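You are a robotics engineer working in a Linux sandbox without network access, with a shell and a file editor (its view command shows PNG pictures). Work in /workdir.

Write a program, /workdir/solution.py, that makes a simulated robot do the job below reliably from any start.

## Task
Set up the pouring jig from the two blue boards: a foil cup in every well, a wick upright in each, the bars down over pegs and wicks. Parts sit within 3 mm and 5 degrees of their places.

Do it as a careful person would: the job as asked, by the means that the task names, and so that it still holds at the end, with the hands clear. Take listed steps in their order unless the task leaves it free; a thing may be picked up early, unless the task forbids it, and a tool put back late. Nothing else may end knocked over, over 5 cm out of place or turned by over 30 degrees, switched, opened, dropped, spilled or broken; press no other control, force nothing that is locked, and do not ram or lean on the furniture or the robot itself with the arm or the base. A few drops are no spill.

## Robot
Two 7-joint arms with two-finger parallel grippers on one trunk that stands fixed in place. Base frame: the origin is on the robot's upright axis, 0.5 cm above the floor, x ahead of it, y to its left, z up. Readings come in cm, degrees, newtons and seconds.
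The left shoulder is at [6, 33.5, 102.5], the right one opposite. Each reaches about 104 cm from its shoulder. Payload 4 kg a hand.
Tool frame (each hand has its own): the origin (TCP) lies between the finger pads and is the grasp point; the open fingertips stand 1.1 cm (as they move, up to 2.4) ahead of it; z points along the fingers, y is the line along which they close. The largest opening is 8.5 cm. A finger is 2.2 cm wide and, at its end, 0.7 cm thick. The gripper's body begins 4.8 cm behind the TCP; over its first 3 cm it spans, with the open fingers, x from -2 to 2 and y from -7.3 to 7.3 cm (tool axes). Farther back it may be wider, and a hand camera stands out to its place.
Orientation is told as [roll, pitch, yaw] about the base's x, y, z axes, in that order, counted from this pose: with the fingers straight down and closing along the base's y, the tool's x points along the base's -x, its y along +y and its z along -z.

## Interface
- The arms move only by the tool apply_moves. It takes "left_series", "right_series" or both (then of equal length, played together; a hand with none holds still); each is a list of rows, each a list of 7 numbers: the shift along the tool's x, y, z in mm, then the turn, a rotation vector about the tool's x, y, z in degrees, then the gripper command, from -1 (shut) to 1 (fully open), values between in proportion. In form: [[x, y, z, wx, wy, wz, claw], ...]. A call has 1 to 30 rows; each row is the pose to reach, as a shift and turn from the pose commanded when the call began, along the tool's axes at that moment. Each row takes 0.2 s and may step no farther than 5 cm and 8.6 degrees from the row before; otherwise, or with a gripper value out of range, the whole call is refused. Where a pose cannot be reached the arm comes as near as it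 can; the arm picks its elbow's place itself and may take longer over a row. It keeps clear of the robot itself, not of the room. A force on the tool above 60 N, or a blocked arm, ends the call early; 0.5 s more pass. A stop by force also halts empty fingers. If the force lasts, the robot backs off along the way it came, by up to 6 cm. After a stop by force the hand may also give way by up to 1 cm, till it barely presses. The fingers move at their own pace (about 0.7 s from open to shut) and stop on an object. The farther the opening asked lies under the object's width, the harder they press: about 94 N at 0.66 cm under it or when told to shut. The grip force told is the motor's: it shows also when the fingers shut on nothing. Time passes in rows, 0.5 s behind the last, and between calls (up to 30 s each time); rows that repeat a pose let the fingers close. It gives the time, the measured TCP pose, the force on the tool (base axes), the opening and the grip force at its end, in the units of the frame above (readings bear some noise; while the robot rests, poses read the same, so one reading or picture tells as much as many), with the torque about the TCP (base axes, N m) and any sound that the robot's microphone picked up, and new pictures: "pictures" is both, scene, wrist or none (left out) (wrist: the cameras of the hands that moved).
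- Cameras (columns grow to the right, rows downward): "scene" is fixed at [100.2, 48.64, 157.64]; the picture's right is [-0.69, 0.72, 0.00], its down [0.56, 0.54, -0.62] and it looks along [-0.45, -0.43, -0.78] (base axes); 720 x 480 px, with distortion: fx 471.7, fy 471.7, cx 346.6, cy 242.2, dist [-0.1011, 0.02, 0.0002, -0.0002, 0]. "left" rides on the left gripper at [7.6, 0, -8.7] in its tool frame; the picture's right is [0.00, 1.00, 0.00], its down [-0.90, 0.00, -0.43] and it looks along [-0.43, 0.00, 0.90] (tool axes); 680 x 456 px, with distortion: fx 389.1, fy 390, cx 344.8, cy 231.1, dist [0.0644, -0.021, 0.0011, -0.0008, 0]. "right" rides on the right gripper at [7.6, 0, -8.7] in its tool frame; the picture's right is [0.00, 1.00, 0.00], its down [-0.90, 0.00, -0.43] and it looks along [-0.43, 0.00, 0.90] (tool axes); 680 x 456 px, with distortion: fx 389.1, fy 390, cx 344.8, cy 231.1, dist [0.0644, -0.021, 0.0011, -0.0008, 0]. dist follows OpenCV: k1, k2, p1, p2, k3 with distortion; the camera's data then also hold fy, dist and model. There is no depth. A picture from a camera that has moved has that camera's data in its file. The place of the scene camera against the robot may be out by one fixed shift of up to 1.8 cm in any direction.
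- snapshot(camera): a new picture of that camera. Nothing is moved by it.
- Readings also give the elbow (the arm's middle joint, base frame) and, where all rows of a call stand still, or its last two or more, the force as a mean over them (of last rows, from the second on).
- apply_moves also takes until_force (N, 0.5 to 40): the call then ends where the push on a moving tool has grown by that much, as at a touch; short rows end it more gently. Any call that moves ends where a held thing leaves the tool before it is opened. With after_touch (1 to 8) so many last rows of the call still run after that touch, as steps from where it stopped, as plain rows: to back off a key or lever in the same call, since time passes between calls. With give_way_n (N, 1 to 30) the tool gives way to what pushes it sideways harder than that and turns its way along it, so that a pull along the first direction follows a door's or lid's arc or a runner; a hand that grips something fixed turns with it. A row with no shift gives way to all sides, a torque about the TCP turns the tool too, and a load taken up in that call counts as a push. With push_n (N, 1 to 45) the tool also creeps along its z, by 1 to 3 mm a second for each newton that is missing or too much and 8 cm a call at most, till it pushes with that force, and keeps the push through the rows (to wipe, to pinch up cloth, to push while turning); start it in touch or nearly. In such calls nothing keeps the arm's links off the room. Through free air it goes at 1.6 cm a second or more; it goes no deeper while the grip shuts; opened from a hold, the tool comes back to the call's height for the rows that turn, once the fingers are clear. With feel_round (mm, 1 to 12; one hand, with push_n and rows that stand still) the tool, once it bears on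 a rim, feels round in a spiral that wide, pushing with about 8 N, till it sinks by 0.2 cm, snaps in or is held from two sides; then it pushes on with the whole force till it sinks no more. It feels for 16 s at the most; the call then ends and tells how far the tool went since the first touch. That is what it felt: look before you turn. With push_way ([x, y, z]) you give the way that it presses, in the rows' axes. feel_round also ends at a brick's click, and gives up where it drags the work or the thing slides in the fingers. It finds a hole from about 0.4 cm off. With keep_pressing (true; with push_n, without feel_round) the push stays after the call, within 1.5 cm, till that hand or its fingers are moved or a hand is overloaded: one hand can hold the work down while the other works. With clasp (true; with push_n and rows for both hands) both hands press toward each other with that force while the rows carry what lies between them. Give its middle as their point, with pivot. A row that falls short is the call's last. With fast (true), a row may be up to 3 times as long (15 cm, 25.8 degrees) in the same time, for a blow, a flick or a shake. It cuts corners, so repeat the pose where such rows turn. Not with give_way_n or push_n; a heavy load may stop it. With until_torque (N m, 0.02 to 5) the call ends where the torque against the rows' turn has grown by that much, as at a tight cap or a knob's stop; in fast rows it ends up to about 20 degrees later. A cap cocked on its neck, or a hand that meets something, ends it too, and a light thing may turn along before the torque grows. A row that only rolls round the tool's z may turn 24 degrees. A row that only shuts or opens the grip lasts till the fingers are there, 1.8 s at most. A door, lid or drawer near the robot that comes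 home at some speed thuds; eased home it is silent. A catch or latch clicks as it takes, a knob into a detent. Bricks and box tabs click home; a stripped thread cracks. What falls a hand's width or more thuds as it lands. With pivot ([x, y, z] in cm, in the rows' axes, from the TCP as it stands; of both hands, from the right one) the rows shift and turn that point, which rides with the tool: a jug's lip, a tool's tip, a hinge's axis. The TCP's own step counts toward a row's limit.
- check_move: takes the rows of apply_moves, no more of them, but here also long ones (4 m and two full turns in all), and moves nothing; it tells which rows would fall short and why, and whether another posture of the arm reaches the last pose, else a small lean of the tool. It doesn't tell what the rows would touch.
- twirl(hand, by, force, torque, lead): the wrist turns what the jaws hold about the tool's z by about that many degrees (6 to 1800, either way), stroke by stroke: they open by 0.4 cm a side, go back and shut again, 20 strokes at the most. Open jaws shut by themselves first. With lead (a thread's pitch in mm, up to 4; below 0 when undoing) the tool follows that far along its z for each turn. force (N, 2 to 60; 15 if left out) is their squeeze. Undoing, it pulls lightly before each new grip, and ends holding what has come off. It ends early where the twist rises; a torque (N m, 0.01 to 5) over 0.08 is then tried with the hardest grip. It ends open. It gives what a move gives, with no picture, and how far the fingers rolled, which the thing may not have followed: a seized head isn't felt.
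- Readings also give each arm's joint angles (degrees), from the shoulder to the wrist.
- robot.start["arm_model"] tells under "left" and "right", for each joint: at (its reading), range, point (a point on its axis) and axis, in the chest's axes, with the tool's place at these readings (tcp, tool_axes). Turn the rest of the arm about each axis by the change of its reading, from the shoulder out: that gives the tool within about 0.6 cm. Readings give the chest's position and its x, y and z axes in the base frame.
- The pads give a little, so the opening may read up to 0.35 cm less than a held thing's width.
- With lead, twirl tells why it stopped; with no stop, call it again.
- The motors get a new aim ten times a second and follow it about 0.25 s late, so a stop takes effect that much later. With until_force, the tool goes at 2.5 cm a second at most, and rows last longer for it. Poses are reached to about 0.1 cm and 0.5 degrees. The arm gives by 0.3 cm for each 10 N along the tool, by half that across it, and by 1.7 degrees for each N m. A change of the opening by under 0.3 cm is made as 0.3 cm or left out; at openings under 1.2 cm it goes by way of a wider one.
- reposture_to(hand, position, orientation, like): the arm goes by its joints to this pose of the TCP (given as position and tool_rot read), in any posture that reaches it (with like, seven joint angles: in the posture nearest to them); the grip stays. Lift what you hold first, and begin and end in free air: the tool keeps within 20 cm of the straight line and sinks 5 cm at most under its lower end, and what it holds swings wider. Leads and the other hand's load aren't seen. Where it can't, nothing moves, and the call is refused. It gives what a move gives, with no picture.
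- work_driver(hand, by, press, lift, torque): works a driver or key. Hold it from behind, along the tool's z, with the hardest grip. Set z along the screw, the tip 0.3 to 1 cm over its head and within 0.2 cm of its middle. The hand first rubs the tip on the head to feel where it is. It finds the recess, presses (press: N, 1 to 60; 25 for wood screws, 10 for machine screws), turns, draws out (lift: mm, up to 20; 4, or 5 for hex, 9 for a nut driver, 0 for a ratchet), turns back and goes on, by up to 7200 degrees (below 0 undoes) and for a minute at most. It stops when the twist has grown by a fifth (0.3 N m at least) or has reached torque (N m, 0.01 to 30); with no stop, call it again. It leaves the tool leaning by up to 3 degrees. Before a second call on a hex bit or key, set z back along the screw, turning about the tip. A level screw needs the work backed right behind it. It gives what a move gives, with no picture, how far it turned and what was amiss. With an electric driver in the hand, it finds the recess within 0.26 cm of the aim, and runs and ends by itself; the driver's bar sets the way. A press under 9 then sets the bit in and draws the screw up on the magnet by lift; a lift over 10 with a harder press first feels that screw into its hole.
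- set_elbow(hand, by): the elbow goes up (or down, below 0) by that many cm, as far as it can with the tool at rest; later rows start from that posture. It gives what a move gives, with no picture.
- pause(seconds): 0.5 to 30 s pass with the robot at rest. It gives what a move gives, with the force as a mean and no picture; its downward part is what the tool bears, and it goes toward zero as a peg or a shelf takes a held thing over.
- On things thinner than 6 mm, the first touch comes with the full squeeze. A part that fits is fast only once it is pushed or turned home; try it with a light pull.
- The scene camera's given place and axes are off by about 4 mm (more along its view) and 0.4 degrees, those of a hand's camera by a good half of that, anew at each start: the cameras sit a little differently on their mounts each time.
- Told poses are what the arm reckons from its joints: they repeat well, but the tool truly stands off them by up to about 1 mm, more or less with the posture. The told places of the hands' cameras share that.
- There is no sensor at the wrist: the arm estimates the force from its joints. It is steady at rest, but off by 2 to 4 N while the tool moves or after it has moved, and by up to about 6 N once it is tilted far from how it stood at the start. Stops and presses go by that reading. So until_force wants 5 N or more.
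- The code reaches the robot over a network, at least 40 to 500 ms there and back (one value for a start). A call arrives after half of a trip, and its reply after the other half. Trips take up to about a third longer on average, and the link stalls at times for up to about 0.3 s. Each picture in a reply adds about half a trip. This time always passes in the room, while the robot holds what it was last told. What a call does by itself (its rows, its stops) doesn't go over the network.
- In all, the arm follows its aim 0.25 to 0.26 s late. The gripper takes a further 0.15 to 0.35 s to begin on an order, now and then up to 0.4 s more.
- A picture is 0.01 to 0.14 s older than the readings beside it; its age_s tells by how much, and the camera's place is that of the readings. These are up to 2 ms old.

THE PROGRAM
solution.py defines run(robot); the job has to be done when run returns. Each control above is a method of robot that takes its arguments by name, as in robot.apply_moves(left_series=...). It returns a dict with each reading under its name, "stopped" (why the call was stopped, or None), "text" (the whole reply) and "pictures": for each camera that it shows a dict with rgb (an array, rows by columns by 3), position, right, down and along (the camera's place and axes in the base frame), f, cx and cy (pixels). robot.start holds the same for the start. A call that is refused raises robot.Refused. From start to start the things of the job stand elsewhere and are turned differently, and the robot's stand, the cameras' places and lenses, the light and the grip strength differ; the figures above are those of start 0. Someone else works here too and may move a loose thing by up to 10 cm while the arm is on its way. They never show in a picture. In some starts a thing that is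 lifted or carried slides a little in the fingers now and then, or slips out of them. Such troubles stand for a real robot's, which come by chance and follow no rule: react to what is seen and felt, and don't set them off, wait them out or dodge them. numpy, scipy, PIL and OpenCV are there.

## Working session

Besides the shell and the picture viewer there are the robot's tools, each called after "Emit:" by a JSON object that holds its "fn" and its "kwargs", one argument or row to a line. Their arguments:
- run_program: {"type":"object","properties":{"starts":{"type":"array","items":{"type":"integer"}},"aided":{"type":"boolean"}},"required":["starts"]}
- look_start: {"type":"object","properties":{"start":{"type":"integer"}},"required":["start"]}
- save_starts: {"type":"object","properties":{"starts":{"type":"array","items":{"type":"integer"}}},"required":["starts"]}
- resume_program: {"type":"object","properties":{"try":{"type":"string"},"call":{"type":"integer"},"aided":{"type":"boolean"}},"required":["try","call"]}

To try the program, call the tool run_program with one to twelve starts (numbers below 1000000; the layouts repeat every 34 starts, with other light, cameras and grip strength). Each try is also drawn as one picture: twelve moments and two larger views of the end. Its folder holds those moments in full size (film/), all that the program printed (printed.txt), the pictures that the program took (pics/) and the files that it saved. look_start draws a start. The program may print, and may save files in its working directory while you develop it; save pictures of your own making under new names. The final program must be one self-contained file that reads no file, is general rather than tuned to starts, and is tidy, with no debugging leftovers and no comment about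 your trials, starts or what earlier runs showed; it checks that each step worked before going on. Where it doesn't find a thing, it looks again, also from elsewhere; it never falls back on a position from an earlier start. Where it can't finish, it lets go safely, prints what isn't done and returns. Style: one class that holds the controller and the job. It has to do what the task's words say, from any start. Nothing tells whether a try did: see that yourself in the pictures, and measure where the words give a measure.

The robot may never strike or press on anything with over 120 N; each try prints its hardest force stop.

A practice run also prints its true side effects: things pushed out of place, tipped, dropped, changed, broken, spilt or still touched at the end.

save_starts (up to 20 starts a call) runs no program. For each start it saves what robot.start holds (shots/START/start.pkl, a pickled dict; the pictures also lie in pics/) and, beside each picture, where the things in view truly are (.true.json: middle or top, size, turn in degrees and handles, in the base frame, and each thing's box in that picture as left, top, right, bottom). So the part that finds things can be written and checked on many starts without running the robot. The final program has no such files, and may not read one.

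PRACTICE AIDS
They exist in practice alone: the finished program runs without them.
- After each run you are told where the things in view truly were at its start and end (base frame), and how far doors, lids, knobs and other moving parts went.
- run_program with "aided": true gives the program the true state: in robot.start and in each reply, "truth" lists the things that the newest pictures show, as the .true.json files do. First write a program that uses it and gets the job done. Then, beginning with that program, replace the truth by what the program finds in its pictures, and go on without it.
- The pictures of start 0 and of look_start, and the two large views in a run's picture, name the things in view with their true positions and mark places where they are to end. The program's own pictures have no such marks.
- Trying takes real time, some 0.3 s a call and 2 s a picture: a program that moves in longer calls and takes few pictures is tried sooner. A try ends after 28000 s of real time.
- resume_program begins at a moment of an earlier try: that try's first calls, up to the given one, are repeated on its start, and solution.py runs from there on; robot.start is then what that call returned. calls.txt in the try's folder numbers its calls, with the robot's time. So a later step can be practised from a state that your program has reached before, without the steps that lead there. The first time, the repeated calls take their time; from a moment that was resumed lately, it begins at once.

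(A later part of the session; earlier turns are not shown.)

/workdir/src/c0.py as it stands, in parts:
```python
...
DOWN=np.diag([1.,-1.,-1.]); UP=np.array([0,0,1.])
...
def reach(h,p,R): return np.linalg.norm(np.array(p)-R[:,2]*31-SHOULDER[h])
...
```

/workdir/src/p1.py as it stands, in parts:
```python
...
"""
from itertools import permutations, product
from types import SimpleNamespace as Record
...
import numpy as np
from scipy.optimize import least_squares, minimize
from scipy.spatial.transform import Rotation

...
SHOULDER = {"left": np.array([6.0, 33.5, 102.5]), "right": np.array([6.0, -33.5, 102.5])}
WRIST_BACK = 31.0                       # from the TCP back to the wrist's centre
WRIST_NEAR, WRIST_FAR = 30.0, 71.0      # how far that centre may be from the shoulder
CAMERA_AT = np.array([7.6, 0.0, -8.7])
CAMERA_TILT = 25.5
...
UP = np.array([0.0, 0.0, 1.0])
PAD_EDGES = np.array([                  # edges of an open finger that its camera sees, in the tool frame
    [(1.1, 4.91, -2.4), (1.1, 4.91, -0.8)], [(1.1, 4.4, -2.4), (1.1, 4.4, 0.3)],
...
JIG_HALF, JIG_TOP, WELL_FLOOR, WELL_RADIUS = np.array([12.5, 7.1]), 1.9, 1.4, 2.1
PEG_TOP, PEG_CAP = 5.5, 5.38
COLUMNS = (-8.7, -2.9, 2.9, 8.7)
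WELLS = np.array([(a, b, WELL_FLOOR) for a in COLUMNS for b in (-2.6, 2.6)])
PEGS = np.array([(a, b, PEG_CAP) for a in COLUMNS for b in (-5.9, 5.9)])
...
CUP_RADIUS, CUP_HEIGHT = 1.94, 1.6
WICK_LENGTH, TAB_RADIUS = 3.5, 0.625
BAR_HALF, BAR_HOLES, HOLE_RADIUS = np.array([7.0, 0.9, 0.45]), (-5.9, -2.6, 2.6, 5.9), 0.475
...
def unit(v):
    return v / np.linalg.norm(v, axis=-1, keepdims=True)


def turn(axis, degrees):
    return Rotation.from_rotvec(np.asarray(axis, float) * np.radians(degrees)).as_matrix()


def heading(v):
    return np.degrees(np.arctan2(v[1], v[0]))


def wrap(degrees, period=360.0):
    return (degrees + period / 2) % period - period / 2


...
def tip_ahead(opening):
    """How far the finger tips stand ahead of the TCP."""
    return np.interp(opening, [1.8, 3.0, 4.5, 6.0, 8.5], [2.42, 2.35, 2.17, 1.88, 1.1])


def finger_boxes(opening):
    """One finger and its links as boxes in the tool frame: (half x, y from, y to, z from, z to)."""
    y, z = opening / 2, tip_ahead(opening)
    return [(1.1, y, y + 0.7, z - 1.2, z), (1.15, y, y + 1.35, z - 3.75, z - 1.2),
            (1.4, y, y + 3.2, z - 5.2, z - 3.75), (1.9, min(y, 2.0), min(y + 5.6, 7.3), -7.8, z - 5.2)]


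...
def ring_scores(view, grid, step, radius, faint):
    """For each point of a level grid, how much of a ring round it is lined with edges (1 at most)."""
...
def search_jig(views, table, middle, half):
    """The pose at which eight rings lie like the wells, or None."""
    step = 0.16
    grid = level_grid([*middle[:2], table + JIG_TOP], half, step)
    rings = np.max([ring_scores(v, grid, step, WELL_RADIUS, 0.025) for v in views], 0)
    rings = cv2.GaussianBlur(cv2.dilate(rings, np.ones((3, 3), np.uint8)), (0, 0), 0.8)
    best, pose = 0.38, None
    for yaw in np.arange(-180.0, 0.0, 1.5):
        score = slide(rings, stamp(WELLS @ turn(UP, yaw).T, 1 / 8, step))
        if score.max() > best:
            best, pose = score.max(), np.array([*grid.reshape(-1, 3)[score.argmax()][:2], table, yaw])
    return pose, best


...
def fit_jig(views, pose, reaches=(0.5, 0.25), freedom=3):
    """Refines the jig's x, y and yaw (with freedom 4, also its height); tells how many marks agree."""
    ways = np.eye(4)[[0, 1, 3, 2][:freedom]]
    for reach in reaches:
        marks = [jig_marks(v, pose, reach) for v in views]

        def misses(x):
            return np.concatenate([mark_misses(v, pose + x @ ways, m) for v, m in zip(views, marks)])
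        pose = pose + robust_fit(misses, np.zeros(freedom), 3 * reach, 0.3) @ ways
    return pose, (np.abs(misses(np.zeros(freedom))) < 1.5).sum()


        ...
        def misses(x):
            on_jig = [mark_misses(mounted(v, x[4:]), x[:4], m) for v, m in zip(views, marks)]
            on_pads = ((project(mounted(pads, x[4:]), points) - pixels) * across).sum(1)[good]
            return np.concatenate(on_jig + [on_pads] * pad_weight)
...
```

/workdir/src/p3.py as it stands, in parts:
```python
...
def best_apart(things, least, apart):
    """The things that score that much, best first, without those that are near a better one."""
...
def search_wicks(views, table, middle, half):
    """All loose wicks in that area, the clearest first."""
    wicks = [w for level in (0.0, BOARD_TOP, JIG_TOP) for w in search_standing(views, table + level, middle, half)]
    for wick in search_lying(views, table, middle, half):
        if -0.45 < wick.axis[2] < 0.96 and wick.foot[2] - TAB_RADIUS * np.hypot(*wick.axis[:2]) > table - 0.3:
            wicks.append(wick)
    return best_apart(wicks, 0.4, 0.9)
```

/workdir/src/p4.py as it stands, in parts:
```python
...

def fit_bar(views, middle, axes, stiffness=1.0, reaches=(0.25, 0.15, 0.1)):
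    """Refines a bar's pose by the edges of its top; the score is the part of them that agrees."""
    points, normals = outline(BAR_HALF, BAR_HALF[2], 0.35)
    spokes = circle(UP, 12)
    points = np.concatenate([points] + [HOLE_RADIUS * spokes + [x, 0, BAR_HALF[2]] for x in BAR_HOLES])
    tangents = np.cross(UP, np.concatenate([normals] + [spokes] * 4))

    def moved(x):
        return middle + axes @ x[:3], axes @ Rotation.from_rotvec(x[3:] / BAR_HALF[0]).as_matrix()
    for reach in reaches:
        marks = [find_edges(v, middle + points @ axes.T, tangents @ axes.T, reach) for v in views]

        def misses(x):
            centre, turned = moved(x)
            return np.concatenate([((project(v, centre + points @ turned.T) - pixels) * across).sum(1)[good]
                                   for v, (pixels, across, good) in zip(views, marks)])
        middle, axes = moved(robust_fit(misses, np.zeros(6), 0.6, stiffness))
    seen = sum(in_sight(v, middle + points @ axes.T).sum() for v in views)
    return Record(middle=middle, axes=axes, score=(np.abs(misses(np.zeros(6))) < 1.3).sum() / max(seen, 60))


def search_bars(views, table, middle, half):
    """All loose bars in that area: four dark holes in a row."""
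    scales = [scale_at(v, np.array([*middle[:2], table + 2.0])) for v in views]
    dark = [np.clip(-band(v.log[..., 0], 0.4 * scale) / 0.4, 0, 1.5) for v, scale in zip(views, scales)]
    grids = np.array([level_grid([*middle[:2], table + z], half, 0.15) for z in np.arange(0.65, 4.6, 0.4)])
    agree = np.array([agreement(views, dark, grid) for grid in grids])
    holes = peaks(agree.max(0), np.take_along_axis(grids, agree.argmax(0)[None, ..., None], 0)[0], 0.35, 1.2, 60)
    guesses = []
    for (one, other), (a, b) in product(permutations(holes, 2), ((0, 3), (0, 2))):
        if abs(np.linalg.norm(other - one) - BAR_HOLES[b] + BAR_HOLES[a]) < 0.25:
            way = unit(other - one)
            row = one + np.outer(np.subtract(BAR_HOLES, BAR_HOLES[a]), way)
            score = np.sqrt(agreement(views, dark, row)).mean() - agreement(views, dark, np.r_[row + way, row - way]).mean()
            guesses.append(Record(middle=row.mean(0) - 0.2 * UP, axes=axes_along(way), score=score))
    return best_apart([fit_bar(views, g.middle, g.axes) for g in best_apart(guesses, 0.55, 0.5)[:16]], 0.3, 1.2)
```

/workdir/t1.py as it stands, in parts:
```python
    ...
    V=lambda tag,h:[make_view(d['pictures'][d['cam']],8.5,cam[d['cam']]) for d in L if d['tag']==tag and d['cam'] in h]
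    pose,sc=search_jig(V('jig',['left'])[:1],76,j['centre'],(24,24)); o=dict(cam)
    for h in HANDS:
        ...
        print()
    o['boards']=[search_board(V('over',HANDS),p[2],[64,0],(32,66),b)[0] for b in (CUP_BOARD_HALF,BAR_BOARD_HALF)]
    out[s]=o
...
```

```bash
cd /workdir && python3 - <<'E'
s=open('src/p1.py').read()
s=s.replace("""WRIST_BACK = 31.0                       # from the TCP back to the wrist's centre
WRIST_NEAR, WRIST_FAR = 30.0, 71.0      # how far that centre may be from the shoulder
""","""UPPER_ARM, FOREARM, WRIST_BACK = 42.1, 31.4, 31.0
WRIST_FAR = 71.8                        # how far the wrist's centre may be from the shoulder
""")
s=s.replace("""PAD_EDGES =""","""DOWN = np.diag([1.0, -1.0, -1.0])       # tool axes with the fingers down and the camera ahead
HAND_BOXES = [(-2.0, 2.0, -4.0, 4.0, -7.8, -4.8), (-4.3, 4.3, -4.3, 4.3, -31.0, -7.8),
              (3.5, 9.8, -2.2, 2.2, -12.5, -8.0), (4.3, 7.5, -4.7, 4.7, -17.0, -14.0)]
PAD_EDGES =""",1)
s=s.replace("from scipy.optimize import least_squares, minimize\n","")
s=s.replace("PEG_TOP, PEG_CAP = 5.5, 5.38\n","PEG_TOP, PEG_CAP = 5.5, 5.38\nSAFE_HEIGHT = 6.4                       # nothing moves sideways below this\n")
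s=s.replace("""    rings = np.max([ring_scores(v, grid, step, WELL_RADIUS, 0.025) for v in views], 0)
""","""    rings = np.max([ring_scores(v, grid + UP * rise, step, radius, 0.025) for v in views
                    for rise, radius in ((0.0, WELL_RADIUS), (WELL_FLOOR + CUP_HEIGHT - JIG_TOP, CUP_RADIUS))], 0)
""")
s=s.replace("    return pose, best\n","    return pose\n")
s=s.replace('''"""Refines the jig's x, y and yaw (with freedom 4, also its height); tells how many marks agree."""''','''"""Refines the jig's x, y and yaw (with freedom 4, also its height); tells if its marks agree."""''')
s=s.replace("    return pose, (np.abs(misses(np.zeros(freedom))) < 1.5).sum()\n","    agree = np.abs(misses(np.zeros(freedom))) < 2.5\n    return pose, agree.sum() > max(9, 0.55 * len(agree))\n")
open('src/p1.py','w').write(s)
s=open('src/p4.py').read()
s=s.replace("stiffness=1.0, reaches","stiffness=(1, 1, 1, 1000, 1, 1), reaches").replace("[:16]], 0.3, 1.2)","[:24]], 0.6, 1.2)")
open('src/p4.py','w').write(s)
s=open('src/p3.py').read()
s=s.replace("best_apart(wicks, 0.4, 0.9)","best_apart(wicks, 0.62, 0.9)")
open('src/p3.py','w').write(s)
E
sed -i 's/pose,sc=search_jig/pose=search_jig/; s/,b)\[0\] for b in/,b) for b in/' t1.py
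cat > src/p5.py <<'E'


# ---------------------------------------------------------------- planning the hand's poses

def tool_axes(azimuth, lean):
    """Fingers that lean toward that azimuth, with the camera on top (underneath for a lean below 0)."""
    return turn(UP, azimuth) @ turn([0, -1, 0], lean) @ DOWN


def swing(axis):
    """The shortest turn from upright to that axis."""
    return turn(unit(np.cross(UP, axis) + [1e-9, 0, 0]), tilt_of(axis))


def tilt_of(axis):
    return np.degrees(np.arccos(np.clip(axis[2], -1, 1)))


def twist_of(hand, pose):
    """How far the hand is turned from having its camera on the side away from the shoulder."""
    m = pose[1] @ DOWN
    return wrap(heading([m[0, 0] + m[1, 1], m[1, 0] - m[0, 1]]) - heading(pose[0] - SHOULDER[hand]))


def strain(hand, pose):
    """How awkward a pose is for the arm; infinite where it is out of reach."""
    wrist = pose[0] - WRIST_BACK * pose[1][:, 2] - SHOULDER[hand]
    far, twist = np.linalg.norm(wrist), abs(twist_of(hand, pose))
    if not 28 < far < WRIST_FAR or twist > 135:
        return np.inf
    droop = np.degrees(np.arccos((FOREARM ** 2 + far ** 2 - UPPER_ARM ** 2) / (2 * FOREARM * far)))
    forearm = turn(UP, heading(wrist)) @ turn([0, 1, 0], tilt_of(wrist) + droop)
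    fingers = forearm.T @ pose[1][:, 2]
    if tilt_of(fingers) > 108:
        return np.inf
    return 0.6 * (twist / 135) ** 2 + 0.12 * max(far - 69, 0) + 2.0 * max(0.4 - fingers[0], 0)


def view_pose(hand, point, distance, out, side, spin):
    """The pose from which the camera sees a point, tilted outward and sideways about as asked."""
    options = []
    for extra in np.arange(-20.0, 60.0, 2.5):
        camera = (turn(UP, heading(point - SHOULDER[hand])) @ turn([0, -1, 0], out + extra)
                  @ turn([1, 0, 0], side) @ turn(UP, spin))
        axes = camera @ tool_axes(0, CAMERA_TILT)
        pose = point + distance * camera[:, 2] - axes @ CAMERA_AT, axes
        options.append((strain(hand, pose) + abs(extra) / 25, pose))
    cost, pose = min(options, key=lambda o: o[0])
    return pose if np.isfinite(cost) else None


@cache
def hand_points(opening):
    """Points on the hand's surface in the tool frame, and the margin that each stands for."""
    boxes = [(box, 1.5) for box in HAND_BOXES]
    for (x, y0, y1, z0, z1), step in zip(finger_boxes(opening), (0.3, 0.5, 1.0, 1.5)):
        boxes += [((-x, x, side * y0, side * y1, z0, z1), step) for side in (-1, 1)]
    points, margins = [], []
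    for box, step in boxes:
        ends = np.reshape(box, (3, 2))
        grid = np.array(list(product(*(np.linspace(a, b, int(abs(b - a) / step) + 2) for a, b in ends))))
        grid = grid[np.isclose(grid[..., None], ends).any((1, 2))]
        points.append(grid)
        margins.append(np.full(len(grid), 0.6 * (step - 0.3)))
    return np.concatenate(points), np.concatenate(margins)


def block(middle, axes, half):
    return Record(middle=middle, axes=axes, half=np.array(half), radius=None)


def tube(middle, axis, radius, half):
    """A ring of that radius about an axis; half holds its half width and half height."""
    return Record(middle=middle, axes=swing(axis), half=np.array(half), radius=radius)


def slab(pose, half, top):
    return block(pose[:3], turn(UP, pose[3]), [*half, top])


def cup_solids(cup):
    return [tube(cup.middle, cup.axis, CUP_RADIUS - 0.06, (0.06, CUP_HEIGHT / 2))]


def wick_solids(wick):
    return [tube(wick.middle, wick.axis, 0.0, (0.15, WICK_LENGTH / 2)), tube(wick.foot, wick.axis, 0.0, (TAB_RADIUS, 0.1))]


def bar_solids(bar):
    return [block(bar.middle - 0.4 * UP, bar.axes, BAR_HALF + [0, 0, 0.4])]


def clearance(pose, opening, solids):
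    """The least gap between the hand and these solids."""
    points, margins = hand_points(opening)
    points, least = pose[0] + points @ pose[1].T, 2.0
    low = points[:, 2] < points[:, 2].min() + PEG_TOP + 1
    points, margins = points[low], margins[low]
    for solid in solids:
        local = np.abs((points - solid.middle) @ solid.axes)
        if solid.radius is not None:
            local = np.stack([np.abs(np.hypot(local[:, 0], local[:, 1]) - solid.radius), local[:, 2]], 1)
        beyond = local - solid.half
        least = min(least, (np.linalg.norm(np.maximum(beyond, 0), axis=1) + np.minimum(beyond.max(1), 0) - margins).min())
    return least


def crowding(pose, opening, solids):
    """What a narrow gap round the hand costs; infinite where the hand would touch."""
    gap = clearance(pose, opening, solids)
    return np.inf if gap < 0.02 else 6.0 * max(0.6 - gap, 0) ** 2


def lowest(pose, opening):
    points, margins = hand_points(opening)
    return pose[0][2] + (points @ pose[1][2] - margins).min()


def tips_at(point, axes, opening):
    """The pose with the middle of the finger tips at that point."""
    return point - axes[:, 2] * tip_ahead(opening), axes


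def shifted(pose, shift):
    return pose[0] + shift, pose[1]


def carried(pose, point, rotation, goal):
    """The pose after a point that rides with the hand has been turned about and brought to goal."""
    return goal + rotation @ (pose[0] - point), rotation @ pose[1]


def path_between(hand, start, end, pace):
    """Poses a row apart, on which the wrist never winds past its stop and level things stay level."""
    spin = (twist_of(hand, end) - twist_of(hand, start)
            + wrap(heading(end[0] - SHOULDER[hand]) - heading(start[0] - SHOULDER[hand])))
    rest = Rotation.from_matrix(start[1].T @ turn(UP, -spin) @ end[1]).as_rotvec(degrees=True)
    count = int(max(np.linalg.norm(end[0] - start[0]) / pace, (abs(spin) + np.linalg.norm(rest)) / 8.2)) + 1
    return [(start[0] + part * (end[0] - start[0]), turn(UP, part * spin) @ start[1] @ turn(rest, part))
            for part in np.arange(1, count + 1) / count]
E
sed -i 's/^from itertools import/from functools import cache\nfrom itertools import/' src/p1.py; python3 --version
```

```text
Python 3.13.15
```

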